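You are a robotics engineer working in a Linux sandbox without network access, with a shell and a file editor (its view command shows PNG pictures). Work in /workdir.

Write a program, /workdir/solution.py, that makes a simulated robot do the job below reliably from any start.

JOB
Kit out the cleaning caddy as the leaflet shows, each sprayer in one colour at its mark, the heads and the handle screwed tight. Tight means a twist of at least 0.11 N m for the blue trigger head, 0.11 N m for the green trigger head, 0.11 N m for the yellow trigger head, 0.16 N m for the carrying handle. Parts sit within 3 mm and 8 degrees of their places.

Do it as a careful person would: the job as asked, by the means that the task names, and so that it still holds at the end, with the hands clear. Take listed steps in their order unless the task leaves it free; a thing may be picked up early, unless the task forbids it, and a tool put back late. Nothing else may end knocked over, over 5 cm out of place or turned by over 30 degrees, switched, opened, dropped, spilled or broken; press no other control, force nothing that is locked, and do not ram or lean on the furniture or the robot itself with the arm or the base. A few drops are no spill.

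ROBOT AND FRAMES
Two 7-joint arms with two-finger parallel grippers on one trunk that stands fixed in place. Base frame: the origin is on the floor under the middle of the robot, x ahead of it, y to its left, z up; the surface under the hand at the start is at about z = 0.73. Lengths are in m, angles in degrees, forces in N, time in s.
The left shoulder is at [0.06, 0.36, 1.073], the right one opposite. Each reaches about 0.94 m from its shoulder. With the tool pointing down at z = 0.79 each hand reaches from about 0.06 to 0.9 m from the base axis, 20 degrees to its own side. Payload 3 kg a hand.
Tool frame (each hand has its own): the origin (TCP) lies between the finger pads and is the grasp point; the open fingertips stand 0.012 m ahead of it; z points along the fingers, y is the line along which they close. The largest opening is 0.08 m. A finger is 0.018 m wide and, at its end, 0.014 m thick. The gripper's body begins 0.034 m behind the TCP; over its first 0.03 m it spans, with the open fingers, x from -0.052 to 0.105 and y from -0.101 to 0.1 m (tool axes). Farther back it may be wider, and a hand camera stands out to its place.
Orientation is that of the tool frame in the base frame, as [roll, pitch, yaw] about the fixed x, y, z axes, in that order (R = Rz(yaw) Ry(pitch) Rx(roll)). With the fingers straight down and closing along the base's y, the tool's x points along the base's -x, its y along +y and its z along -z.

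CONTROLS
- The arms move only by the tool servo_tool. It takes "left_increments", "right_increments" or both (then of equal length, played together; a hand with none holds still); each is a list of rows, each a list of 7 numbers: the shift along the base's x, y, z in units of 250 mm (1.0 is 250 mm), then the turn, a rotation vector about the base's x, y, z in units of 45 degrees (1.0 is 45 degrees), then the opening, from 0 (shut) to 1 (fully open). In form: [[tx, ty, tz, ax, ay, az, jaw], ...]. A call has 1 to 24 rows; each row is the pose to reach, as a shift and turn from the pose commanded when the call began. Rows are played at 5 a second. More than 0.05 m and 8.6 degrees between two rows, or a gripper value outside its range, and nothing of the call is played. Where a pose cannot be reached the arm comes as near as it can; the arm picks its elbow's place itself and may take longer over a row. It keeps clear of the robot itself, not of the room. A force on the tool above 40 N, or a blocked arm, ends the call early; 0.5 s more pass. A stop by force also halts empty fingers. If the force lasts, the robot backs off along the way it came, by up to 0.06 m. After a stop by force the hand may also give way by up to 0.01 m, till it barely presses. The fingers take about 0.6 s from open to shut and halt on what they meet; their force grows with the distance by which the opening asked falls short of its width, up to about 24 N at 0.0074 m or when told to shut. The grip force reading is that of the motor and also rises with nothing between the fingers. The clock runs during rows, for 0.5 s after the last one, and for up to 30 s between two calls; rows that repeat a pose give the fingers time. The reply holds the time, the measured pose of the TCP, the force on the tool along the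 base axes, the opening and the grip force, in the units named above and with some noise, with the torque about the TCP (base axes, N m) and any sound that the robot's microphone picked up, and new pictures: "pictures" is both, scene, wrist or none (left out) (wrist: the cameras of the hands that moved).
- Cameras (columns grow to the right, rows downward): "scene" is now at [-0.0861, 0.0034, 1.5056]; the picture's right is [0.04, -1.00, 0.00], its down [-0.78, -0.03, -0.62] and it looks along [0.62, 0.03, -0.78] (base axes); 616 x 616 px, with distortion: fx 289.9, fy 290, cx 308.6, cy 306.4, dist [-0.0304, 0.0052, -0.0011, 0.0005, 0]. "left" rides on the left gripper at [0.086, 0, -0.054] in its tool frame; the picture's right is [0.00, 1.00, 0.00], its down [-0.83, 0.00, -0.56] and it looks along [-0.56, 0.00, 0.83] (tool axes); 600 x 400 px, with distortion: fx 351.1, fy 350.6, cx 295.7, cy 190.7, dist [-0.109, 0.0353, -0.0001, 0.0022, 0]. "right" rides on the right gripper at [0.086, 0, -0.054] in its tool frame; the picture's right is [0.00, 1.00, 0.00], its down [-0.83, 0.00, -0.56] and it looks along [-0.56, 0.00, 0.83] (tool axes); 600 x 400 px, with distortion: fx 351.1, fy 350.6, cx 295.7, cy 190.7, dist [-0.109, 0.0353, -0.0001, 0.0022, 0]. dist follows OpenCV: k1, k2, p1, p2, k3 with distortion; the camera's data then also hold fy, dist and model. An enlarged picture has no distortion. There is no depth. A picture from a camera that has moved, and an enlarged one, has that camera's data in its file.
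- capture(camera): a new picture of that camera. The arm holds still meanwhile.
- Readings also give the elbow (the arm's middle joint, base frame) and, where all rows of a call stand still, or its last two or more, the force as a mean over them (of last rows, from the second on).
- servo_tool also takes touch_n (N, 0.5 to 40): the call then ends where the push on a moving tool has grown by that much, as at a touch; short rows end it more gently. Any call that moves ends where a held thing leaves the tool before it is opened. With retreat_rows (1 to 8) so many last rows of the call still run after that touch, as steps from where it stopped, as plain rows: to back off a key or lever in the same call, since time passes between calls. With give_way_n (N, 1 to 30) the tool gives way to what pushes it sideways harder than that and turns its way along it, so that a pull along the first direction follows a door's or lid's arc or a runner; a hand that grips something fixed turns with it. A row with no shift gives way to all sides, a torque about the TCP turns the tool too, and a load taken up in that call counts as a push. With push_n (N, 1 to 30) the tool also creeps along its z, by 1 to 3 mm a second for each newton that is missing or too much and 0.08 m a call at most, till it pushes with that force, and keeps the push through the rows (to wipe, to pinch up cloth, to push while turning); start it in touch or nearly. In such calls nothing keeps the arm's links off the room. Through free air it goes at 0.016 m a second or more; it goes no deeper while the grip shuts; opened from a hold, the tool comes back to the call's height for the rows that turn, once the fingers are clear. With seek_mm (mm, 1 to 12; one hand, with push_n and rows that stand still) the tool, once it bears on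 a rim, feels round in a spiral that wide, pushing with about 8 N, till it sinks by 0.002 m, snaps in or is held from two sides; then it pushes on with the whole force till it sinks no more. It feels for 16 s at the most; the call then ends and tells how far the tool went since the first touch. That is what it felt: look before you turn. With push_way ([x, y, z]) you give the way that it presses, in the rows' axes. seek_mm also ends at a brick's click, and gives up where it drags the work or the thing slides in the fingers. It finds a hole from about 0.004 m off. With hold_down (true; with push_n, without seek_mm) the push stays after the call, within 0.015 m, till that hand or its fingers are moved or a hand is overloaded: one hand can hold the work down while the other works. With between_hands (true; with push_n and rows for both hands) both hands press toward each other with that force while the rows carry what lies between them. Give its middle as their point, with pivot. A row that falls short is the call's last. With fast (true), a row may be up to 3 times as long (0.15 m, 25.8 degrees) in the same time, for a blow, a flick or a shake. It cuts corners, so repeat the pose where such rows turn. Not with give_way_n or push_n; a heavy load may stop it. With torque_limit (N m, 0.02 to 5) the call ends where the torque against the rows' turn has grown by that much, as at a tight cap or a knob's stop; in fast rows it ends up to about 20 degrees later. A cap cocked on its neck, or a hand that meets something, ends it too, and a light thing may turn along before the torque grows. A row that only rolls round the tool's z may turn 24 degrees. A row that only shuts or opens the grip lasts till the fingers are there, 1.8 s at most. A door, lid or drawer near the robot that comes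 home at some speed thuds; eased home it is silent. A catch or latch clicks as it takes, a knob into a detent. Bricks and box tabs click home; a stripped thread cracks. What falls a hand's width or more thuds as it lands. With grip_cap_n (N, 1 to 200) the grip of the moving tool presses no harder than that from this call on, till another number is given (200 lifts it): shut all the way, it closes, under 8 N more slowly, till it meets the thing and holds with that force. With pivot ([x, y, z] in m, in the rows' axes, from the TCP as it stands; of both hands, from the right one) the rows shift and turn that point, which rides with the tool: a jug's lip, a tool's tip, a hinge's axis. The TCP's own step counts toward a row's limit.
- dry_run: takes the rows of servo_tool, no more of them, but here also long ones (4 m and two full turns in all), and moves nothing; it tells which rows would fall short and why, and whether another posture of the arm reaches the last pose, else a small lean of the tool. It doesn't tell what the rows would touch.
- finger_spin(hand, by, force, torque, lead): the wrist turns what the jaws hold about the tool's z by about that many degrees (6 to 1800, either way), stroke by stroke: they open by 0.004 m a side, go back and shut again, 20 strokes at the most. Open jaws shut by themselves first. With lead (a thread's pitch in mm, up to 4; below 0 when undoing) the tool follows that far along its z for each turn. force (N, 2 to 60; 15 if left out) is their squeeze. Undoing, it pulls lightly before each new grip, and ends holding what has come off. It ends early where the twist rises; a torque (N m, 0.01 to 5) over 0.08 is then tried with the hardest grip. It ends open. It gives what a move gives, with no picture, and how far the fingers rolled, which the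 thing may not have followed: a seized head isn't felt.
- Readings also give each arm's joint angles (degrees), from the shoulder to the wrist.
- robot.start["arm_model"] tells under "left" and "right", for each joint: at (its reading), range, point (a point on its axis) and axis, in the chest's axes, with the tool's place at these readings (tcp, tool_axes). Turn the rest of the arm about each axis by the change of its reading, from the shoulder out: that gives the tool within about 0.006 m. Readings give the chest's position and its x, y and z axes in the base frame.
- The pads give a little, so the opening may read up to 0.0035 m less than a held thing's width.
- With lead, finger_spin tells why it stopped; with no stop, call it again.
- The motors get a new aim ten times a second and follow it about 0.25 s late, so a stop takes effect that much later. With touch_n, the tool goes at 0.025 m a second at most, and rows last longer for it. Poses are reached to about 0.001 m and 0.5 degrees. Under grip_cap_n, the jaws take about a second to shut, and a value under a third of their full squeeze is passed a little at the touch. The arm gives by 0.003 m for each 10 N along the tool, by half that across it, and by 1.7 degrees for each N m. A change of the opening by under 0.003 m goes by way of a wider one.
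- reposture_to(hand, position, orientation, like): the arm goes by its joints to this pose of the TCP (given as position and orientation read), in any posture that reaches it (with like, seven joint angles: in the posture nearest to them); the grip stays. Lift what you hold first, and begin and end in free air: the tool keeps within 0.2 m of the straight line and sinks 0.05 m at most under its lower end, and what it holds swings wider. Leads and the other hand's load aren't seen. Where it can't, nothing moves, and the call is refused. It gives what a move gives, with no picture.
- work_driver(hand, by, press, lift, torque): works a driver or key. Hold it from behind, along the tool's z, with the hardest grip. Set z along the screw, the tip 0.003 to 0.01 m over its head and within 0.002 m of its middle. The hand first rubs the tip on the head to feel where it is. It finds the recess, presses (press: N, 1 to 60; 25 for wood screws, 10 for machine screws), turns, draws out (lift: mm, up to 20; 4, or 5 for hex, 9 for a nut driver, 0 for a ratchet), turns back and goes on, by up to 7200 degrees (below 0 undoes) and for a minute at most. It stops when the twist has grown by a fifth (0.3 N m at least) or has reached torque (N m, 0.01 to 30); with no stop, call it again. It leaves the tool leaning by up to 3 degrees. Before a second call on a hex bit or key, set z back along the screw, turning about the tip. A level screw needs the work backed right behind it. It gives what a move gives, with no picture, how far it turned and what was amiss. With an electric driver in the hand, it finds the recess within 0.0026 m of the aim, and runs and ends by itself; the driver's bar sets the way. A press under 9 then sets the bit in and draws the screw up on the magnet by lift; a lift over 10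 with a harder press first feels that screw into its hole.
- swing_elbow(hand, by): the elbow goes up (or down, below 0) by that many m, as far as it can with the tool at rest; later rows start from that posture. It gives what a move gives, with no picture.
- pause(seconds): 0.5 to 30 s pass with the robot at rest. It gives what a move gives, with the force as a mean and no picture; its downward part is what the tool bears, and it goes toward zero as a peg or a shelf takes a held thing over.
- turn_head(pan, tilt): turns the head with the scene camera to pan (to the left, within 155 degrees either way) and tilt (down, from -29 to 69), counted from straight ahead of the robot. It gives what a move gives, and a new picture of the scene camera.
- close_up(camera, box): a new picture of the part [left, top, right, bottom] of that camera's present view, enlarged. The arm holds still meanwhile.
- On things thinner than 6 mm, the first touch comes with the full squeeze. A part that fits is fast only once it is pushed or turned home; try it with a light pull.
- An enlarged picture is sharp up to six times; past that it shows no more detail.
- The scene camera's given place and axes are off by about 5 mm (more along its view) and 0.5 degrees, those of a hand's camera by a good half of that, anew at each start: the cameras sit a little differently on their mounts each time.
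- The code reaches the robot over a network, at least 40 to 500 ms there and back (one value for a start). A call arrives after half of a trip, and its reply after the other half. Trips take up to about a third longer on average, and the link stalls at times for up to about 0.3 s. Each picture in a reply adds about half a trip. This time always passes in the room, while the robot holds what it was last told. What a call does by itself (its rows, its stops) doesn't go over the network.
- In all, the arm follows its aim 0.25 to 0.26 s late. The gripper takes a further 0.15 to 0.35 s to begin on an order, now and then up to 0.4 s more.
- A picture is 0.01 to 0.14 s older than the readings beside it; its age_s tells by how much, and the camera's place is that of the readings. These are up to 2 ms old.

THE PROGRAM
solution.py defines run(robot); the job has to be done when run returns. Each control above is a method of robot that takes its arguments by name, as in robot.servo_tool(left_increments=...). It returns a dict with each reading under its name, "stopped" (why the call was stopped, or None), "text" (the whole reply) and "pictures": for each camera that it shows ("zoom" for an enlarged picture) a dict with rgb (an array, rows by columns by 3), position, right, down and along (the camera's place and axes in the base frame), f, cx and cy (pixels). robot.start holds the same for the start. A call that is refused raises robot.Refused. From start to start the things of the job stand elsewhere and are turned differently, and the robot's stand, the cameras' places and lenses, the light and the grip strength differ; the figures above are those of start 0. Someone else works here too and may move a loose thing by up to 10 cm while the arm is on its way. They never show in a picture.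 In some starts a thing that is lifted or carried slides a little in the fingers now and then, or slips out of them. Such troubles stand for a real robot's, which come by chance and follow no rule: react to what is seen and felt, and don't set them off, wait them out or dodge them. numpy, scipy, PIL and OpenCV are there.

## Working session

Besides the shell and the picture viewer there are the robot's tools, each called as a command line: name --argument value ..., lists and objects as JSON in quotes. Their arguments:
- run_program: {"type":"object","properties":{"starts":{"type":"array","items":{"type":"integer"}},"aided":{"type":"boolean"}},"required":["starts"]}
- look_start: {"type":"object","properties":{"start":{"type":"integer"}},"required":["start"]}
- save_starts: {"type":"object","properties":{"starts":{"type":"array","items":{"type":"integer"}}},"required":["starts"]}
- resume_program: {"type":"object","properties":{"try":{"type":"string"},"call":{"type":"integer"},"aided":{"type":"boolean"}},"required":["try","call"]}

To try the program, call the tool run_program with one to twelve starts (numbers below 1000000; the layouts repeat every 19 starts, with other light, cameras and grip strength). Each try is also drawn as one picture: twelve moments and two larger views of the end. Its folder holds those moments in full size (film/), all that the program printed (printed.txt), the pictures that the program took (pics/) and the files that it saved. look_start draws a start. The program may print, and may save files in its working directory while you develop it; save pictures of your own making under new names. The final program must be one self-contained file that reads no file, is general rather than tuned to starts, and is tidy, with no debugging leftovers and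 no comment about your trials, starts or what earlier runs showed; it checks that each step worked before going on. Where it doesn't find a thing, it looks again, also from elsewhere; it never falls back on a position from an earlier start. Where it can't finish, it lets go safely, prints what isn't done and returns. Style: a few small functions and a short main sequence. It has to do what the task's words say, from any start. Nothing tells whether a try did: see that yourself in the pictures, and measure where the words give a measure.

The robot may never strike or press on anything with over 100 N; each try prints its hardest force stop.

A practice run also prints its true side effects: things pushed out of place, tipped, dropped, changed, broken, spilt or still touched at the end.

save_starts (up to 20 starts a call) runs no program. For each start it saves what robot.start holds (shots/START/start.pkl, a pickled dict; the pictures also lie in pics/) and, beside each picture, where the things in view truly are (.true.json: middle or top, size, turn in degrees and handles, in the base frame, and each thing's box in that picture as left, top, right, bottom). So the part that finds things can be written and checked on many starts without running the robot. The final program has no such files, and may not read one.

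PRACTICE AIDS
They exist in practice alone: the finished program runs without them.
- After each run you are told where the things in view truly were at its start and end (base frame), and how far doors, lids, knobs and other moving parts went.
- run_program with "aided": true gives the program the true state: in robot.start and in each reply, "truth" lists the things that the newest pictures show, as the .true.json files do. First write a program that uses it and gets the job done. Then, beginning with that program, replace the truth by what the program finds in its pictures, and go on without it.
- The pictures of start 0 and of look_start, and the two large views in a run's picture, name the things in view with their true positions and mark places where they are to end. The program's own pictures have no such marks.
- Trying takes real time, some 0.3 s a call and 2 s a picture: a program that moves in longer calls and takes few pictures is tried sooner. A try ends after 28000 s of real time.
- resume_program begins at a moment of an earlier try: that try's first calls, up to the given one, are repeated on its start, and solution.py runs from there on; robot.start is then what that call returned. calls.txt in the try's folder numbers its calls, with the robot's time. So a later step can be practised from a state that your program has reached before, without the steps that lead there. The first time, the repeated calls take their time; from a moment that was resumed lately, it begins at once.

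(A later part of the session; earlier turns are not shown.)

```bash
cd /workdir; ls; wc src/*; cat build.sh; cat src/a_shapes*
```

```text
build.sh
dev
pics
runs
shots
solution.py
src
src_old1
src_old2
start0
  332  1653 13420 src/a_shapes.py
  327  2137 16868 src/b_vision.py
  213  1310 10795 src/c_arm.py
  361  2331 19317 src/d_cell.py
  455  2573 21194 src/e_work.py
   84   637  5259 src/z_debug.py
 1772 10641 86853 total
#!/bin/bash
cd /workdir
cat src/a_shapes.py src/b_vision.py src/c_arm.py src/d_cell.py src/e_work.py src/z_debug.py > solution.py
if [ -n "$1" ]; then echo "RESUME = ('$1', $2)" >> solution.py; fi
python -m pyflakes solution.py 2>/dev/null | grep -v "redefinition\|multiple imports"; python -c "import solution"
"""Kit out the cleaning caddy: bottles, neck rings, dip tubes, trigger heads, handle, accessories.

Every thing is modelled as a few convex solids. The same models serve to find it in the
pictures (by colour, then by its edges) and to keep the hands clear of it. Models are written
in mm about the middle of the thing's foot; all else is in m, degrees and the base frame.
"""
import itertools
from collections import namedtuple
from functools import lru_cache

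import cv2
import numpy as np
from scipy.spatial import ConvexHull
from scipy.spatial.distance import cdist
from scipy.spatial.transform import Rotation

TABLE = 0.73
UP = np.array([0.0, 0.0, 1.0])
COLOURS = ("blue", "green", "yellow")


class Trouble(Exception):
    """A step did not work out, and may be tried again."""


class Impasse(Exception):
    """The job cannot be finished."""


# ---------------------------------------------------------------- geometry

def frame(position=(0, 0, 0), yaw=0.0, axes=None):
    pose = np.eye(4)
    cos, sin = np.cos(np.radians(yaw)), np.sin(np.radians(yaw))
    pose[:3, :3] = [[cos, -sin, 0], [sin, cos, 0], [0, 0, 1]] if axes is None else axes
    pose[:3, 3] = position
    return pose


def nudge(change):
    """The frame of a small shift (mm) and turn (degrees)."""
    return frame(change[:3] / 1000, axes=cv2.Rodrigues(np.radians(change[3:6]))[0])


def carry(pose, points):
    return points @ pose[:3, :3].T + pose[:3, 3]


def unit(v):
    return v / (np.linalg.norm(v, axis=-1, keepdims=True) + 1e-12)


def wrap(angle, period=360):
    return (angle + period / 2) % period - period / 2


def tilt_of(pose):
    return np.degrees(np.arccos(np.clip(pose[2, 2], -1, 1)))


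def heading(v):
    return np.degrees(np.arctan2(v[1], v[0]))


def yaw_of(pose):
    return heading(pose[:, 0])


def across(v, axis):
    return unit(v - (v @ axis) * axis)


def swung(pose, pivot, way, to, short=0.0):
    """The pose turned about the pivot so that the direction way comes to another, but for short degrees."""
    angle = np.arccos(np.clip(way @ to, -1, 1)) - np.radians(short)
    return frame(pivot, axes=cv2.Rodrigues(unit(np.cross(way, to)) * angle)[0]) @ frame(-pivot) @ pose


class Solid:
    """A convex piece of one colour. A flat one is a mark or an opening in a surface."""

    def __init__(self, colour, corners):
        self.colour = colour
        self.corners = np.array(corners, float) / 1000
        self.flat = np.ptp(self.corners, axis=0).min() < 3e-4
        self.hull = ConvexHull(self.corners)
        self.planes = np.unique(self.hull.equations.round(6), axis=0)

    def distance(self, points):
        return (points @ self.planes[:, :3].T + self.planes[:, 3]).max(-1)

    def gap(self, points):
        """How far the nearest of the points is, told up to 0.035 m."""
        for axis, (low, high) in enumerate(zip(self.corners.min(0) - 0.035, self.corners.max(0) + 0.035)):
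            points = points[(points[:, axis] > low) & (points[:, axis] < high)]
        return self.distance(points).min(initial=0.035)

    def hides(self, eye, points):
        """Which points lie behind this piece, seen from the eye."""
        start = self.planes[:, :3] @ eye + self.planes[:, 3] + 2e-4
        rate = (points - eye) @ self.planes[:, :3].T + 1e-12
        reach = -start / rate
        enter = np.where(rate < 0, reach, 0).max(1)
        return enter < np.where(rate > 0, reach, 1).min(1).clip(max=1)

    def edges(self, spacing):
        """Rows of: a point on an edge, the edge's direction, the normals of its two faces."""
        normals, rows = self.hull.equations[:, :3], []
        for face, (corners, beside) in enumerate(zip(self.hull.simplices, self.hull.neighbors)):
            for k, other in enumerate(beside):
                a, b = self.corners[np.delete(corners, k)]
                length = np.linalg.norm(b - a)
                if other > face and normals[face] @ normals[other] < 0.9999 and length > 5e-4:
                    count = int(length / spacing) + 1
                    rows += [[a + (b - a) * (i + 0.5) / count, (b - a) / length,
                              normals[face], normals[other]] for i in range(count)]
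        return np.array(rows)

    def skin(self, spacing):
        """Points spread over the surface, and their normals."""
        faces = self.corners[self.hull.simplices]
        area = np.linalg.norm(np.cross(faces[:, 1] - faces[:, 0], faces[:, 2] - faces[:, 0]), axis=1)
        count = max(12, int(area.sum() / 2 / spacing ** 2))
        which = np.searchsorted(np.cumsum(area), (np.arange(count) + 0.5) / count * area.sum())
        mix = np.random.default_rng(0).dirichlet([1, 1, 1], count)
        return np.einsum("nk,nkd->nd", mix, faces[which]), self.hull.equations[which, :3]


def lathe(*profile, at=(0, 0), sides=32):
    """Corners of a body of revolution, from (radius, height) pairs."""
    turn = np.arange(sides) * 2 * np.pi / sides
    return np.array([[at[0] + r * np.cos(a), at[1] + r * np.sin(a), z] for r, z in profile for a in turn])


def box(x, y, z):
    return np.array(list(itertools.product(x, y, z)), float)


def square(width, depth, z, at=(0, 0), radius=0):
    """Corners of an upright box with rounded upright edges."""
    corners = [(at[0] + i * (width / 2 - radius), at[1] + j * (depth / 2 - radius))
               for i in (-1, 1) for j in (-1, 1)]
    return np.vstack([lathe(*[(radius, h) for h in z], at=c, sides=16 if radius else 1) for c in corners])


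def level(corners, height):
    """Lay an upright body down along x, at this height."""
    return corners[:, [2, 0, 1]] + [0, 0, height]


class Shape:
    """A thing's solids, with sample points on its edges and on its outer surface."""

    def __init__(self, *pieces, period=0, yaws=None, flips=1):
        self.solids = [Solid(*piece) for piece in pieces]
        self.period = period  # the turn after which it looks the same; 0 for a round thing
        self.flips = flips  # how many ways up it looks the same
        self.yaws = yaws or (0, period)
        self.corners = np.vstack([s.corners for s in self.solids])
        self.top = self.corners[:, 2].max()
        self.radius = np.linalg.norm(self.corners[:, :2], axis=1).max()
        self.leeway = np.clip(1.7 / self.radius, 14, 45) if period else 0  # how far off a first guess at its turn may be
        size = np.linalg.norm(np.ptp(self.corners, axis=0))
        self.edges = np.vstack([s.edges(size / 40) for s in self.solids])
        self.skin = {}
        for solid in self.solids:
            points, normals = solid.skin(np.clip(size / 25, 0.002, 0.009))
            bare = np.all([s.distance(points + 1e-4 * normals) > 0 for s in self.solids], axis=0)
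            self.skin.setdefault(solid.colour, []).extend(zip(points[bare], normals[bare]))
        self.skin = {colour: np.array(rows) for colour, rows in self.skin.items() if rows}
        self.cloud = np.vstack([self.edges[:, 0]] + [rows[:, 0] for rows in self.skin.values()])
        self.colour = self.solids[0].colour
        self.middle = self.skin[self.colour][:, 0].mean(0) if self.colour else self.corners.mean(0)

    def spun_like(self, pose, model):
        """Of the poses that look like this one, the nearest to the model."""
        turn = yaw_of(np.linalg.inv(model) @ pose)
        return pose @ frame(yaw=(wrap(turn, self.period) if self.period else 0) - turn)

    def most_upright(self, pose):
        """Of the poses that look like this one, the one with the least tilt."""
        middle = self.top / 2 * UP
        rolls = [nudge(np.r_[0, 0, 0, roll, 0, 0]) for roll in range(0, 360, 360 // self.flips)]
        return min((pose @ frame(middle) @ roll @ frame(-middle) for roll in rolls), key=tilt_of)

    def apart(self, pose, model):
        """How far the corners at one pose are from those at another, on average."""
        return np.linalg.norm(carry(self.spun_like(pose, model) - model, self.corners), axis=1).mean()


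# ---------------------------------------------------------------- the things

SOCKETS = {"blue": (-100, 40), "green": (0, 40), "yellow": (100, 40)}
STUD, BOSS, BRUSH_POCKET, PUMICE_POCKET = (0, -25), (50, -47), (110, -40), (-100, -40)
MARKS = [(colour, square(40, 10, (29.8, 29.95), (x, 7))) for colour, (x, _) in SOCKETS.items()]


def caddy_shape():
    top = (29.8, 29.95)
    return Shape(
        ("wood", square(300, 160, (0, 29.8))),
        *MARKS,
        *[(None, square(46, 46, top, at)) for at in SOCKETS.values()],
        (None, square(62, 37, top, PUMICE_POCKET)),
        (None, square(49, 49, top, BRUSH_POCKET)),
        (None, lathe((3.7, 30), (3.7, 41.3), (2.8, 42.2), at=STUD, sides=12)),
        (None, lathe((21.4, 30.4), (21.4, 34.5), (18.5, 37.5), at=BOSS)),
        period=360)


def rack_shape():
    return Shape(
        ("wood", square(180, 76, (0, 6))),
        ("wood", square(160, 44, (100, 106))),
        *[("wood", square(8, 44, (6, 100), (x, 0))) for x in (-76, 76)],
        period=180)


def leaflet_shape():
    def sheet(corners, *depths):
        return [[0.495 * up + 0.869 * d - 75, y, 0.869 * up - 0.495 * d + 2] for y, up in corners for d in depths]

    return Shape(("print", sheet(itertools.product((-209, 209), (3, 305)), 0, 3)),
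                 ("wood", sheet(itertools.product((-164, -38), (15, 83)), -0.5, 0)),
                 ("wood", sheet([(185, 245), (105, 232), (112, 200), (196, 218)], -0.5, 0)),
                 period=360, yaws=(-40, 40))


def bottle_shape(colour):
    return Shape(
        (colour, square(44.7, 44.7, (33.2, 63), radius=8.6)),
        (None, np.vstack([square(44, 44, (0, 73.8), radius=8), square(37, 37, (78,), radius=5)])),
        ("white", lathe((13.7, 78), (13.7, 104))),
        (None, lathe((10.6, 104), (10.6, 104.15))),
        period=90)


def ring_shape(colour):
    return Shape((colour, lathe((19.1, 0), (19.1, 6.6), (18.7, 7))),
                 (None, lathe((14.1, 7), (14.1, 7.15))), flips=2)


def tube_shape():
    return Shape(("white", lathe((12.7, 90.5), (12.7, 92.2))),
                 ("white", lathe((6, 92.2), (6, 101.4), (5, 102.4))),
                 ("white", lathe((3.1, 0.4), (3.1, 90.5), sides=12)))


def head_shape(colour):
    side = np.array([(-32.8, 52.4), (8.3, 52.6), (22.7, 46.9), (25.1, 35.3), (12.4, 29.2), (-10, 29.3), (-32.8, 37.8)])
    middle = side.mean(0)
    body = [[x, y, z] for y, size in ((8.4, 1), (9.3, 0.93), (-8.4, 1), (-9.3, 0.93))
            for x, z in middle + (side - middle) * [0.5 + size / 2, size]]
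    return Shape(
        (colour, body),
        (colour, lathe((17, 0), (17, 17.5), (15.5, 19))),
        (colour, lathe((10.6, 19), (10.6, 29.3))),
        ("white", level(lathe((7.2, -32.8), (7.2, -40.9), (5.2, -42.9), sides=16), 45.5)),
        (None, [[x, y, z] for x, z in ((-29.3, 37), (-22.6, 35), (-37.3, 10.5), (-31.2, 8.5)) for y in (-4.9, 4.9)]),
        period=360)


def handle_shape():
    return Shape(("black", level(lathe((6.7, -40), (8.7, -38), (8.7, 38), (6.7, 40), sides=24), 146.5)),
                 ("black", lathe((6.6, 12), (6.6, 140), sides=24)),
                 ("black", lathe((20, 0), (20, 10), (12, 12))),
                 period=180)


def funnel_shape():
    return Shape(("orange", lathe((25, 0), (25.2, 11.3), (6.3, 36.4))),
                 ("orange", lathe((6.3, 35), (6, 58.2))),
                 (None, lathe((3.7, 58.2), (3.7, 58.35))))


def brush_shape():
    return Shape(("wood", lathe((23.2, 20.2), (23.2, 30.5), (21, 33))),
                 ("wood", lathe((10.8, 33), (10.8, 46))),
                 ("wood", lathe((10.8, 45), (15.8, 50.2), (15.8, 56.8), (14.6, 59.2), (7, 60.5))),
                 (None, lathe((22, 0), (23, 20.2))))


def pumice_shape():
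    return Shape(("stone", np.vstack([square(59.8, 34.8, (2, 34.2), radius=2.7), square(55.6, 30.6, (0, 36.2), radius=1)])),
                 period=180, flips=4)


class Thing:
    """A thing and where it is believed to be: in the room, or on what carries it."""

    def __init__(self, name, shape, place=None, carrier=None):
        self.name, self.shape, self.place, self.carrier = name, shape, place, carrier

    @property
    def pose(self):
        return self.place if self.carrier is None else self.carrier.pose @ self.place

    @pose.setter
    def pose(self, pose):
        self.place = pose if self.carrier is None else np.linalg.inv(self.carrier.pose) @ pose

    def at(self, place, carrier=None):
        """The same thing, imagined elsewhere."""
        return Thing(self.name, self.shape, place, carrier)

    @property
    def ground(self):
        """The thing on the table that bears this one, or else the thing itself."""
        return self.carrier.ground if self.carrier else self

    @property
    def middle(self):
        return carry(self.pose, self.shape.middle)

    @property
    def fallen(self):
        return tilt_of(self.pose) > 15

    @property
    def standing(self):
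        """Whether it stands upright on the table."""
        return not self.carrier and tilt_of(self.pose) < 6 and abs(self.pose[2, 3] - TABLE) < 0.004

    def rest_on(self, carrier):
        pose = self.pose
        self.carrier = carrier
        self.pose = pose

    def hides(self, eye, points):
        back = np.linalg.inv(self.pose)
        eye, points = carry(back, eye), carry(back, points)
        return np.any([s.hides(eye, points) for s in self.shape.solids if not s.flat], axis=0)
```

```bash
cd /workdir; cat src/b_vision*
```

```text
# ---------------------------------------------------------------- seeing

def ramp(value, low, high):
    return np.clip((value - low) / (high - low), 0, 1)


def closed(image, size):
    return cv2.morphologyEx(image, cv2.MORPH_CLOSE, np.ones((size, size), np.uint8))


def sample(image, pixels):
    batches = np.array_split(pixels.astype(np.float32), len(pixels) // 30000 + 1)
    return np.vstack([cv2.remap(image, batch, None, cv2.INTER_LINEAR) for batch in batches])


class View:
    """A picture with its camera, and how well each of its pixels fits each colour."""

    def __init__(self, picture, mount=np.zeros(7), fingers=()):
        axes = np.array([picture[k] for k in ("right", "down", "along")]).T
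        self.given = frame(picture["position"], axes=Rotation.from_matrix(axes).as_matrix())
        self.mount, self.fingers = mount, list(fingers)
        self.focal = np.array([picture["f"], picture.get("fy", picture["f"])])
        self.centre = np.array([picture["cx"], picture["cy"]])
        self.lens = picture.get("dist", np.zeros(5))
        rgb = cv2.GaussianBlur(picture["rgb"].astype(np.float32), (0, 0), 0.7)
        self.size = np.array(rgb.shape[1::-1])
        rgb /= self.table_colour(rgb)
        shade = np.log(rgb + 0.15)
        self.contrast = 2 * shade - shade.mean(2, keepdims=True)
        self.colours = self.sort_colours(rgb)

    @property
    def eye(self):
        return carry(self.given, self.mount[:3] / 1000)

    def pixels(self, points, mount=None):
        mount = self.mount if mount is None else mount
        camera = self.given @ nudge(mount)
        x, y, z = np.moveaxis((points - camera[:3, 3]) @ camera[:3, :3], -1, 0)
        z = np.maximum(z, 1e-3) / (1 + mount[6] / 100)
        x, y = np.clip(x / z, -1.6, 1.6), np.clip(y / z, -1.6, 1.6)
        k1, k2, p1, p2, _ = self.lens
        r = x * x + y * y
        bulge = 1 + r * (k1 + k2 * r) + 2 * (p1 * y + p2 * x)
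        return np.stack([x * bulge + p2 * r, y * bulge + p1 * r], -1) * self.focal + self.centre

    def inside(self, pixels):
        return ((pixels > 2) & (pixels < self.size - 3)).all(-1)

    def table_colour(self, rgb):
        """The colour of the grey table top, which serves as the white balance."""
        pixels = self.pixels(box(np.arange(0.2, 0.9, 0.01), np.arange(-0.6, 0.6, 0.01), [TABLE]))
        pixels = pixels[self.inside(pixels)].astype(int)
        seen = rgb[pixels[:, 1], pixels[:, 0]] if len(pixels) > 50 else rgb.reshape(-1, 3)[::50]
        purity = np.ptp(seen, axis=1) / (seen.max(1) + 1)
        return np.median(seen[purity <= max(0.27, np.percentile(purity, 15))], axis=0) + 1

    @staticmethod
    def sort_colours(rgb):
        hue, purity, value = cv2.split(cv2.cvtColor(rgb, cv2.COLOR_RGB2HSV))
        grey, lit = ramp(purity, 0.3, 0.18), ramp(value, 0.12, 0.25)
        speckle = np.sqrt(abs(cv2.cornerMinEigenVal(np.log(rgb.mean(2) + 0.1), 7))) + 1e-6
        white, ink = ramp(value, 1.1, 1.3) * grey, closed(value, 7) > 1.16 * value + 0.02
        return {
            "blue": ramp(abs(hue - 218), 35, 20) * ramp(purity, 0.25, 0.45) * lit,
            "green": ramp(abs(hue - 142), 50, 30) * ramp(purity, 0.15, 0.35) * lit,
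            "yellow": ramp(abs(hue - 49), 12, 9) * ramp(purity, 0.25, 0.45) * lit,
            "orange": ramp(abs(hue - 14), 11, 8) * ramp(purity, 0.4, 0.6),
            "wood": ramp(abs(hue - 31.5), 10, 7) * ramp(purity, 0.22, 0.38),
            "black": ramp(value, 0.7, 0.52) * ramp(purity, 0.4, 0.25),
            "white": white,
            "print": closed(ramp(cv2.blur(1.0 * ink, (25, 25)), 0.02, 0.08) * closed(white, 25), 61),
            "stone": ramp(speckle / np.median(speckle), 1.5, 3) * grey * ramp(abs(value - 0.9), 0.6, 0.45)}

    def cover(self, thing, margin):
        """The pixels that a thing takes up."""
        mask = np.zeros(self.size[::-1], np.uint8)
        for solid in thing.shape.solids:
            points = carry(thing.pose, np.vstack([solid.corners, solid.corners.mean(0)]))
            if ((points - self.eye) @ self.given[:3, 2]).min() > 0.01:
                cv2.fillConvexPoly(mask, cv2.convexHull(self.pixels(points).round().astype(np.int32)), 1)
        return cv2.dilate(mask, np.ones((2 * margin + 1,) * 2, np.uint8)) > 0


def outline(view, thing, others):
    """The points of the thing's edges that show in this view, and the edges' directions."""
    pose = thing.pose
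    points = carry(pose, thing.shape.edges[:, 0])
    along, face, other = np.moveaxis(thing.shape.edges[:, 1:] @ pose[:3, :3].T, 1, 0)
    towards = unit(view.eye - points)
    a, b = (face * towards).sum(1), (other * towards).sum(1)
    crease = (np.minimum(a, b) > 0.15) & ((face * other).sum(1) < 0.5)
    shows = ((a * b < 0) | crease) & view.inside(view.pixels(points))
    points, along, towards = points[shows], along[shows], towards[shows]
    outwards = unit(face + other)[shows]
    for blocker in [thing, *others, *view.fingers]:
        if len(points):
            shows = ~blocker.hides(view.eye, points + 3e-4 * outwards)
            points, along, outwards = points[shows], along[shows], outwards[shows]
    return points, along


def edge_profiles(view, points, along, steps):
    """The model points' pixels, the normals of their edges, and the contrast at steps along these."""
    pixels = view.pixels(points)
    across = unit(view.pixels(points + 1e-4 * along) - pixels)[:, ::-1] * [1, -1]
    lines = pixels[:, None] + np.r_[steps[0] - 0.5, steps, steps[-1] + 0.5][:, None] * across[:, None]
    sideways = across[:, None, ::-1] * [1, -1]
    profile = sum(sample(view.contrast, lines + k * sideways) for k in (-1, 0, 1)) / 3
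    return pixels, across, np.linalg.norm(profile[:, 2:] - profile[:, :-2], axis=2)


def nearest_edges(view, points, along, reach):
    """For each model point, the picture's edge within reach (px): its pixel, normal and strength."""
    steps = np.arange(-np.ceil(reach) - 1, np.ceil(reach) + 1.1, 0.5)
    pixels, across, slope = edge_profiles(view, points, along, steps)
    before, here, after, steps = slope[:, :-2], slope[:, 1:-1], slope[:, 2:], steps[1:-1]
    merit = np.sqrt(here) * ((here >= before) & (here > after)) * np.exp(-(steps / reach) ** 2)
    best = np.arange(len(points)), merit.argmax(1)
    bend = np.minimum(before[best] - 2 * here[best] + after[best], -1e-6)
    offset = steps[best[1]] + 0.25 * np.clip((before[best] - after[best]) / bend, -1, 1)
    return pixels + offset[:, None] * across, across, ramp(here[best], 0.015, 0.08) * (merit[best] > 0)


def snap(thing, views, others, limits, about=None):
    """Of many shifts within limits (mm, degrees), make the one that lays the most edges on edges."""
    about = thing.pose if about is None else about
    steps, profiles = np.arange(-70, 70.1, 0.5), []
    for view in views:
        points, along = outline(view, thing, others)
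        if len(points) > 8:
            points, along = points[::len(points) // 150 + 1], along[::len(points) // 150 + 1]
            pixels, across, slope = edge_profiles(view, points, along, steps)
            slopes = [((view.pixels(carry(about @ nudge(way) @ np.linalg.inv(about), points)) - pixels) * across).sum(1)
                      for way in np.eye(6)]
            profiles.append((np.array(slopes), ramp(slope, 0.015, 0.1)))
    tries, random = np.zeros((1, 6)), np.random.default_rng(0)
    for spread, blur in ((1, 4), (0.15, 2)) if profiles else ():
        tries = np.clip(np.resize(tries, (4000, 6)) + random.uniform(-spread, spread, (4000, 6)) * limits,
                        np.negative(limits), limits)
        score = 0
        for slopes, strength in profiles:
            index = np.clip(2 * (tries @ slopes - steps[0]) + 0.5, 0, len(steps) - 1).astype(int)
            score += cv2.GaussianBlur(strength, (4 * blur + 1, 1), blur)[np.arange(len(strength)), index].sum(1)
        tries = tries[np.argsort(-score)[:20]]
    thing.pose = about @ nudge(tries[0]) @ np.linalg.inv(about) @ thing.pose


STANDING, TUMBLED = (20, 20, 0, 0, 0, 20), (10, 10, 10, 15, 15, 15)
REACH = (5, 3, 2, 1.2, 0.8, 0.8)


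def fit(thing, views, others, slack=STANDING, about=None, reach=REACH):
    """Shift the thing until its edges lie on those in the pictures; return the share that does.

    slack tells how far (mm, degrees) it may shift and turn in the frame about; seven more values
    let the camera's mount give as well. reach tells how far (mm) an edge is sought in each round.
    """
    start, about = thing.pose, thing.pose if about is None else about
    slack = np.r_[slack, np.zeros(13 - len(slack))]
    mount, change = views[0].mount, np.zeros(13)
    free = np.eye(13)[slack > 0] * slack

    def moved(by):
        return about @ nudge(by) @ np.linalg.inv(about) @ start

    def misses(by):
        return np.concatenate([
            ((view.pixels(carry(moved(by), points), view.mount + by[6:] - change[6:]) - pixels) * across).sum(1)
            for view, points, pixels, across, _, _ in matches])

    for span in reach:
        matches = []
        for view in views:
            points, along = outline(view, thing, others)
            if len(points) > 8:
                within = max(1.5, span / 1000 * view.focal[0] / np.linalg.norm(points.mean(0) - view.eye))
                matches.append((view, carry(np.linalg.inv(thing.pose), points),
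                                *nearest_edges(view, points, along, within), np.full(len(points), within)))
        if not matches:
            thing.pose = start
            return 0.0
        strength, within = (np.concatenate([m[k] for m in matches]) for k in (4, 5))
        miss, step = misses(change), np.zeros(len(free))
        slopes = np.array([misses(change + 1e-3 * way) - miss for way in free]).T * 1e3
        for _ in range(4):
            weight = strength / (1 + (3 * (miss + slopes @ step) / within) ** 2) / within ** 2
            step = -np.linalg.solve(slopes.T @ (weight[:, None] * slopes) + np.eye(len(free)),
                                    slopes.T @ (weight * miss) + change[slack > 0] / slack[slack > 0])
        change = change + step @ free
        thing.pose = moved(change)
        if slack[6:].any():
            for view in views:
                view.mount = mount + change[6:]
    return float(np.mean(strength * (abs(miss + slopes @ step) < 0.6 * within)))


def measure(thing, view, others, slack, limits, about=None, doubt=0.8):
    """Fit the thing in one view; where that leaves doubt, also from the best shifts within limits."""
    rival = thing.at(thing.pose)
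    quality = fit(thing, [view], others, slack, about)
    for _ in range(2):
        if quality < doubt:
            snap(rival, [view], others, limits, about)
            better = fit(rival, [view], others, slack, about)
            if better > quality + 0.07:
                thing.pose, quality = rival.pose, better
    return quality


def evidence(view, thing, others):
    """Per colour of the thing, a map from -1 (another colour) to 1; 0 where other things show."""
    free = np.ones(view.size[::-1], bool)
    for other in [*others, *view.fingers]:
        free &= ~view.cover(other, 3)
    return {c: (2 * view.colours[c] - 1) * free for c in thing.shape.skin if c}


def likeness(thing, view, maps, poses, halo=True):
    """How well the picture's colours fit the thing at each of these poses."""
    main = thing.shape.colour
    axes, places = poses[:, :3, :3].transpose(0, 2, 1), poses[:, None, :3, 3]
    total = 0
    for colour, image in maps.items():
        skin = thing.shape.skin[colour]
        skin = skin[::len(skin) // (70 if colour == main else 12) + 1]
        points = skin[:, 0] @ axes + places
        facing = np.maximum(((skin[:, 1] @ axes) * unit(view.eye - points)).sum(2), 0)
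        share = 1 if len(maps) == 1 else 0.65 if colour == main else 0.35 / (len(maps) - 1)
        total += share * (facing * sample(image, view.pixels(points))).sum(1) / (facing.sum(1) + len(skin) / 20)
    if not halo:
        return total
    around = lathe((1.1 * thing.shape.radius + 0.006, thing.shape.skin[main][:, 0, 2].mean()), sides=12)
    return total - np.maximum(sample(maps[main], view.pixels(around @ axes + places)), 0).mean(1)


def upright_poses(rows):
    """Poses on the table from rows of x, y and yaw."""
    poses = np.tile(frame((0, 0, TABLE)), (len(rows), 1, 1))
    poses[:, :3, :3] = Rotation.from_euler("z", rows[:, 2:], degrees=True).as_matrix()
    poses[:, :2, 3] = rows[:, :2]
    return poses


def prominence(thing, views, maps, spots):
    """How much a patch of the thing's main colour stands out at each of these spots."""
    total = 0
    for view, image in zip(views, maps):
        present = np.maximum(image[thing.shape.colour], 0)
        width = int(0.6 * thing.shape.radius * view.focal[0] / np.linalg.norm(view.eye - sighted(view))) * 2 + 1
        near = cv2.blur(present, (width, width)) - cv2.blur(present, (3 * width,) * 2)
        total = total + np.minimum(sample(near, view.pixels(spots)), 0.25)
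    return total


def search(thing, views, others, area):
    """The likeliest few poses of the thing, standing on the table within area, each with its score."""
    shape, maps = thing.shape, [evidence(view, thing, others) for view in views]
    step = np.clip(shape.radius / 6, 0.004, 0.02)
    turn = np.degrees(step / shape.radius) if shape.period else 0
    heights = TABLE + np.percentile(shape.skin[shape.colour][:, 0, 2], (10, 50, 90))
    spots = box(np.arange(*area[0], step), np.arange(*area[1], step), heights).reshape(-1, 3, 3)
    spots = spots[np.argsort(-prominence(thing, views, maps, spots).sum(1))[:400], 0, :2]

    def ranked(rows):
        score = np.zeros(len(rows))
        for view, image in zip(views, maps):
            middle = view.pixels(np.c_[rows[:, :2], np.full(len(rows), TABLE)])
            shows = np.flatnonzero((abs(middle - view.size / 2) < 0.7 * view.size).all(1))
            if len(shows):
                score[shows] += likeness(thing, view, image, upright_poses(rows[shows]))
        order = np.argsort(-score)
        return rows[order], score[order]

    yaws = np.arange(*shape.yaws, turn) if turn else [0]
    rows, _ = ranked(np.array([(*spot, yaw) for spot in spots for yaw in yaws]))
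    found = []
    while len(rows) and len(found) < 5:
        best = rows[:1]
        rows = rows[(abs(rows - best)[:, :2].max(1) > 1.5 * step) | (abs(wrap(rows[:, 2] - best[0, 2], shape.period or 1)) > 2.5 * turn)]
        for scale in (1 / 2, 1 / 2, 1 / 4, 1 / 8):
            best, score = ranked(best[0] + np.unique(box(*[(-1, 0, 1)] * 3) * [step, step, turn], axis=0) * scale)
        found.append((score[0], upright_poses(best)[0]))
    return sorted(found, key=lambda pair: -pair[0])


def search_tumbled(thing, views, others, spot):
    """The likeliest few poses, in any attitude, of a thing whose main colour shows near this spot."""
    shape, random = thing.shape, np.random.default_rng(0)
    maps = [{colour: cv2.GaussianBlur(image, (0, 0), 2) for colour, image in evidence(view, thing, others).items()}
            for view in views]
    cube = spot + box(*[np.arange(-0.06, 0.061, 0.004)] * 3)
    cube = cube[cube[:, 2] > TABLE, None]
    votes = sum(sample(image[shape.colour], view.pixels(cube)) for view, image in zip(views, maps))
    if votes.max() < 1:
        return []
    inside = cube[votes > 0.7 * votes.max()]

    def scored(middles, axes):
        poses = np.tile(np.eye(4), (len(axes), 1, 1))
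        poses[:, :3, :3], poses[:, :3, 3] = axes, middles - axes @ shape.middle
        sunk = np.maximum(TABLE - (axes[:, 2] @ shape.corners.T).min(1) - poses[:, 2, 3] - 0.002, 0)
        return poses, sum(likeness(thing, view, image, poses, halo=False) for view, image in zip(views, maps)) - 50 * sunk

    poses, score = scored((inside.mean(0) + random.choice(inside, 6000)) / 2, Rotation.random(6000, 0).as_matrix())
    poses = poses[np.argsort(-score)[:80]]
    for spread in (8, 6, 4, 3, 2, 1.4, 1):
        change = random.normal(0, spread, (80, 24, 6)) * (np.arange(24) > 0)[:, None]
        change, poses = change.reshape(-1, 6), np.repeat(poses, 24, axis=0)
        poses, score = scored(poses[:, :3, :3] @ shape.middle + poses[:, :3, 3] + change[:, :3] / 1500,
                              Rotation.from_rotvec(1.5 * change[:, 3:], degrees=True).as_matrix() @ poses[:, :3, :3])
        best = score.reshape(80, 24).argmax(1) + 24 * np.arange(80)
        poses, score = poses[best], score[best]
    found = []
    for pose in poses[np.argsort(-score)]:
        if len(found) < 8 and all(shape.apart(pose, other) > 0.008 for other in found):
            found.append(pose)
    return found


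def sighted(view):
    """The point of the table in the middle of the picture."""
    along = view.given[:3, 2]
    return view.eye + along * (TABLE - view.eye[2]) / along[2]
```

```bash
cd /workdir; cat src/c_arm*
```

```text
# ---------------------------------------------------------------- the arms
# An aim is (x, y, z, yaw, lean): the fingers point down, turned by yaw about the vertical and
# leaning about the line along which they close, the camera's side rising with the lean.

FINGER = Shape((None, box((-9.5, 9.5), (0, 14.5), (12, -9))),
               (None, np.vstack([box((-9.5, 9.5), (4, 14.5), [-9]), box((-11, 11), (14, 27), (-24, -45))])))
HAND = Shape((None, np.vstack([box((-21, 21), (-101.5, 101.5), [-34]), box((-32, 32), (-103, 103), (-100, -250))])),
             (None, box((-53, 0), (-18, 18), (-44, -250))),
             (None, [[x, y, z] for x, z in ((72, -62), (95, -48), (109, -68), (30, -88), (30, -250), (109, -250))
                     for y in (-14, 14)]),
             (None, lathe((46, -105), (46, -300), sides=12)))
CAMERA, SIGHT = np.array([0.086, 0, -0.054]), np.array([-0.56, 0, 0.83])
UPPER_ARM, FOREARM, WRIST_BACK, WRIST_ASIDE = 0.327, 0.393, 0.207, 0.088
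# Balls that enclose wrist and forearm: how far each lies toward the elbow and to the side, and its radius.
WRIST = np.array([(0, 0, 0.075), *[(back, side * way, 0.064) for way in (-1, 1) for back, side in
                                   ((0, 0.07), (0.06, 0.075), (0.12, 0.06), (0.2, 0.03))]])


def tool_frame(aim):
    lean = cv2.Rodrigues(np.radians([0.0, aim[4], 0.0]))[0]
    return frame(aim[:3], aim[3]) @ frame(axes=lean * [-1, 1, -1])


def aim_of(pose, near_yaw):
    yaw = heading(pose[:, 1]) - 90
    return np.r_[pose[:3, 3], near_yaw + wrap(yaw - near_yaw), np.degrees(np.arctan2(pose[2, 0], -pose[2, 2]))]


def raised(aim, by):
    return aim + [0, 0, by, 0, 0]


def backed(aim, by):
    """The aim drawn back along the fingers."""
    return aim - np.r_[by * tool_frame(aim)[:3, 2], 0, 0]


def way_up(aim, back, height):
    """Waypoints from an aim: back along the fingers, straight up to a height, and less leaning there."""
    out = backed(aim, back)
    top = raised(out, max(height - out[2], 0))
    return [aim, out, top, np.r_[top[:4], np.clip(top[4], -34, 34)]]


def sighting(target, distance, yaw, lean):
    """The aim from which the hand's camera has the target in the middle of its picture."""
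    axes = tool_frame([0, 0, 0, yaw, lean])[:3, :3]
    return np.r_[target - axes @ (CAMERA + distance * SIGHT), yaw, lean]


class Arm:
    """One arm: its readings, its moves and its camera."""

    def __init__(self, robot, side):
        self.robot, self.side, self.reply = robot, side, robot.start
        model = robot.start["arm_model"][side]
        self.shoulder = np.array(robot.start["chest position"]) + model["point"][1]
        self.outwards = np.sign(self.shoulder[1])
        way = -np.sign(np.dot(model["axis"][6], model["tool_axes"][2]))
        self.roll_range = np.sort(way * np.array(model["range"][6]))
        self.sent, self.aim = self.pose, aim_of(self.pose, 0)
        self.opening, self.held, self.mount = 0.08, None, np.zeros(7)
        self.free_moves, self.barred = 0, []

    def read(self, name):
        return np.array(self.reply[f"{self.side}_{name}"])

    @property
    def pose(self):
        axes = Rotation.from_euler("xyz", self.read("orientation"), degrees=True).as_matrix()
        return frame(self.read("position"), axes=axes)

    def grips(self):
        return self.read("opening") > 0.004

    def avoids(self, aim):
        """Whether a move to an aim like this one has gone wrong before."""
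        return any((abs(aim - other) < (0.07, 0.07, 0.07, 20, 8)).all() for other in self.barred)

    def bearing(self, point):
        return heading(point[:2] - self.shoulder[:2])

    def posture(self, aim):
        """The middles of the wrist's balls with the elbow up, and how hard the aim is to reach (inf: not at all)."""
        axes = tool_frame(aim)[:3, :3]
        flange = aim[:3] - WRIST_BACK * axes[:, 2]
        aside = home = across(self.shoulder - flange, axes[:, 2])
        for _ in range(2):
            wrist = flange + WRIST_ASIDE * aside
            span, out = np.linalg.norm(wrist - self.shoulder), unit(wrist - self.shoulder)
            dip = np.arccos(np.clip((FOREARM ** 2 + span ** 2 - UPPER_ARM ** 2) / (2 * FOREARM * span), -1, 1)) + 0.21
            forearm = np.cos(dip) * out - np.sin(dip) * across(UP, out)
            aside = across(0.3 * home + forearm * np.sign(forearm @ home), axes[:, 2])
        plain = aim[3] - self.bearing(wrist)
        roll = plain + wrap(np.degrees(np.arctan2(aside @ axes[:, 1], aside @ axes[:, 0])) - plain)
        bend = np.degrees(np.arctan2(-forearm @ aside, forearm @ axes[:, 2]))
        room = np.array([(0.71 - span) / 0.05, (span - 0.225) / 0.05, (bend + 22) / 25, (165 - bend) / 20,
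                         (roll - self.roll_range[0] - 10) / 20, (self.roll_range[1] - 10 - roll) / 20,
                         (aim[1] * self.outwards + 0.35) / 0.2, (flange[0] - 0.06) / 0.06])
        self.debug = span, bend, roll
        balls = wrist + WRIST[:, :2] @ [-forearm, np.cross(axes[:, 2], aside)]
        return balls, np.inf if room.min() < 0 else 3 * np.sum(np.maximum(1 - room, 0) ** 2)

    def gaps(self, aim, opening, cloud):
        """How far each piece of the hand, the wrist and the fingers stay from the table and the cloud."""
        tool, (balls, _) = tool_frame(aim), self.posture(aim)
        local = carry(np.linalg.inv(tool), cloud)
        gaps = [min(s.gap(local), carry(tool, s.corners)[:, 2].min() - TABLE) for s in HAND.solids]
        high = cloud[cloud[:, 2] > balls[:, 2].min() - 0.11]
        gaps.append((np.minimum(cdist(balls, high).min(1, initial=1), balls[:, 2] - TABLE) - WRIST[:, 2]).min())
        local = local[cloud[:, 2] > aim[2] - tip_depth(aim[4])]
        local[:, 1] = abs(local[:, 1]) - opening / 2
        return np.array(gaps + [min(s.gap(local) for s in FINGER.solids)])

    def fingers(self):
        return [Thing("finger", FINGER, self.pose @ frame(yaw=yaw) @ frame((0, self.read("opening") / 2, 0)))
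                for yaw in (0, 180)]

    def view(self):
        """The picture of the hand's camera that came with the last move, else a new one."""
        if self.side not in self.reply.get("pictures", {}):
            self.reply = self.robot.capture(camera=self.side)
        if "view" not in self.reply:
            self.reply = {**self.reply, "view": View(self.reply["pictures"][self.side], self.mount, self.fingers())}
        return self.reply["view"]

    def stretch(self, aim, step=0.04, turn=7.5):
        """Rows (aims with the opening) from the present aim to this one, which becomes the present."""
        change = aim - self.aim
        count = int(np.ceil(max(np.linalg.norm(change[:3]) / step, np.hypot(*change[3:]) / turn, 1) - 1e-6))
        rows = [np.r_[self.aim + change * (i + 1) / count, self.opening] for i in range(count)]
        self.aim = np.array(aim, float)
        return rows

    def rest(self, opening=None):
        """A row that stands still, and one that then sets the opening."""
        rows = self.stretch(self.aim)
        if opening is not None:
            self.opening = opening
            rows += self.stretch(self.aim)
        return rows

    def play(self, rows, look=False, **options):
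        """Run the rows, in as many calls as it takes; return why they were stopped, if they were."""
        rows = rows + rows[-1:] if look else rows
        while rows:
            table, previous = [], np.zeros(3)
            for row in rows[:24]:
                turn = Rotation.from_matrix(tool_frame(row)[:3, :3] @ self.sent[:3, :3].T).as_rotvec(degrees=True)
                turn = min(turn, turn - 360 * unit(turn), key=lambda v: np.linalg.norm(v - previous))
                if table and np.linalg.norm(turn - previous) > 8.5 and np.linalg.norm(turn[:2]) > 0.01:
                    break
                table.append([*((row[:3] - self.sent[:3, 3]) / 0.25), *(turn / 45), row[5] / 0.08])
                previous = turn
            last, rows = rows[len(table) - 1], rows[len(table):]
            try:
                self.reply = self.robot.servo_tool(**{f"{self.side}_increments": np.array(table).tolist()},
                                                   pictures="wrist" if look and not rows else "none", **options)
            except self.robot.Refused as refusal:
                self.go_on_from(self.sent)
                raise Trouble(str(refusal)) from refusal
            stopped = self.follow(last, options, not rows)
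            if stopped:
                return stopped
        return None

    def follow(self, last, options, finished):
        """Keep track of the pose that the arm is commanded to after a call that was to end at last."""
        stopped, pose, sent = self.reply["stopped"], self.pose, tool_frame(last)
        miss, twist = self.lag(sent)
        if stopped or "push_n" in options:
            self.free_moves = 0
        if stopped and "row's line" in stopped:
            way = unit(sent[:3, 3] - self.sent[:3, 3])
            sent[:3, 3] += way * (miss @ way)
        elif not stopped and "push_n" in options and "seek_mm" not in options:
            sent[2, 3] = pose[2, 3] - 0.0003 * self.read("force")[2]
        elif stopped or "seek_mm" in options or np.linalg.norm(miss) > 0.008 or np.linalg.norm(twist) > 4:
            self.go_on_from(pose)
            return stopped or "the arm fell short"
        self.sent = sent
        if finished or stopped:
            self.aim = np.r_[sent[:3, 3], last[3:5]]
        return stopped

    def lag(self, sent):
        """The shift and the turn from this pose to the measured one."""
        pose = self.pose
        return (pose - sent)[:3, 3], Rotation.from_matrix(pose[:3, :3] @ sent[:3, :3].T).as_rotvec(degrees=True)

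    def go_on_from(self, pose):
        roll = self.read("joint angles")[6] * self.outwards
        self.sent, self.aim, self.free_moves = pose, aim_of(pose, roll + self.bearing(pose[:3, 3])), 0

    def move(self, *aims, look=False, step=0.04, **options):
        """Go through the aims. The mean lag of such moves tells what a stop has left as the commanded pose."""
        rows = []
        for aim in aims:
            if np.abs(aim - self.aim).max() > 1e-5:
                rows += rows[-1:] + self.stretch(aim, step)
        stopped = self.play(rows or self.rest(), look, **options)
        if not stopped:
            self.free_moves = min(self.free_moves + 1, 4)
            miss, twist = np.array(self.lag(self.sent)) / self.free_moves
            self.sent = frame(self.sent[:3, 3] + miss, axes=cv2.Rodrigues(np.radians(twist))[0] @ self.sent[:3, :3])
        return stopped


def tip_depth(lean):
    """How far the fingertips reach below the grasp point."""
    return 0.012 * np.cos(np.radians(lean)) + 0.009 * abs(np.sin(np.radians(lean)))
```

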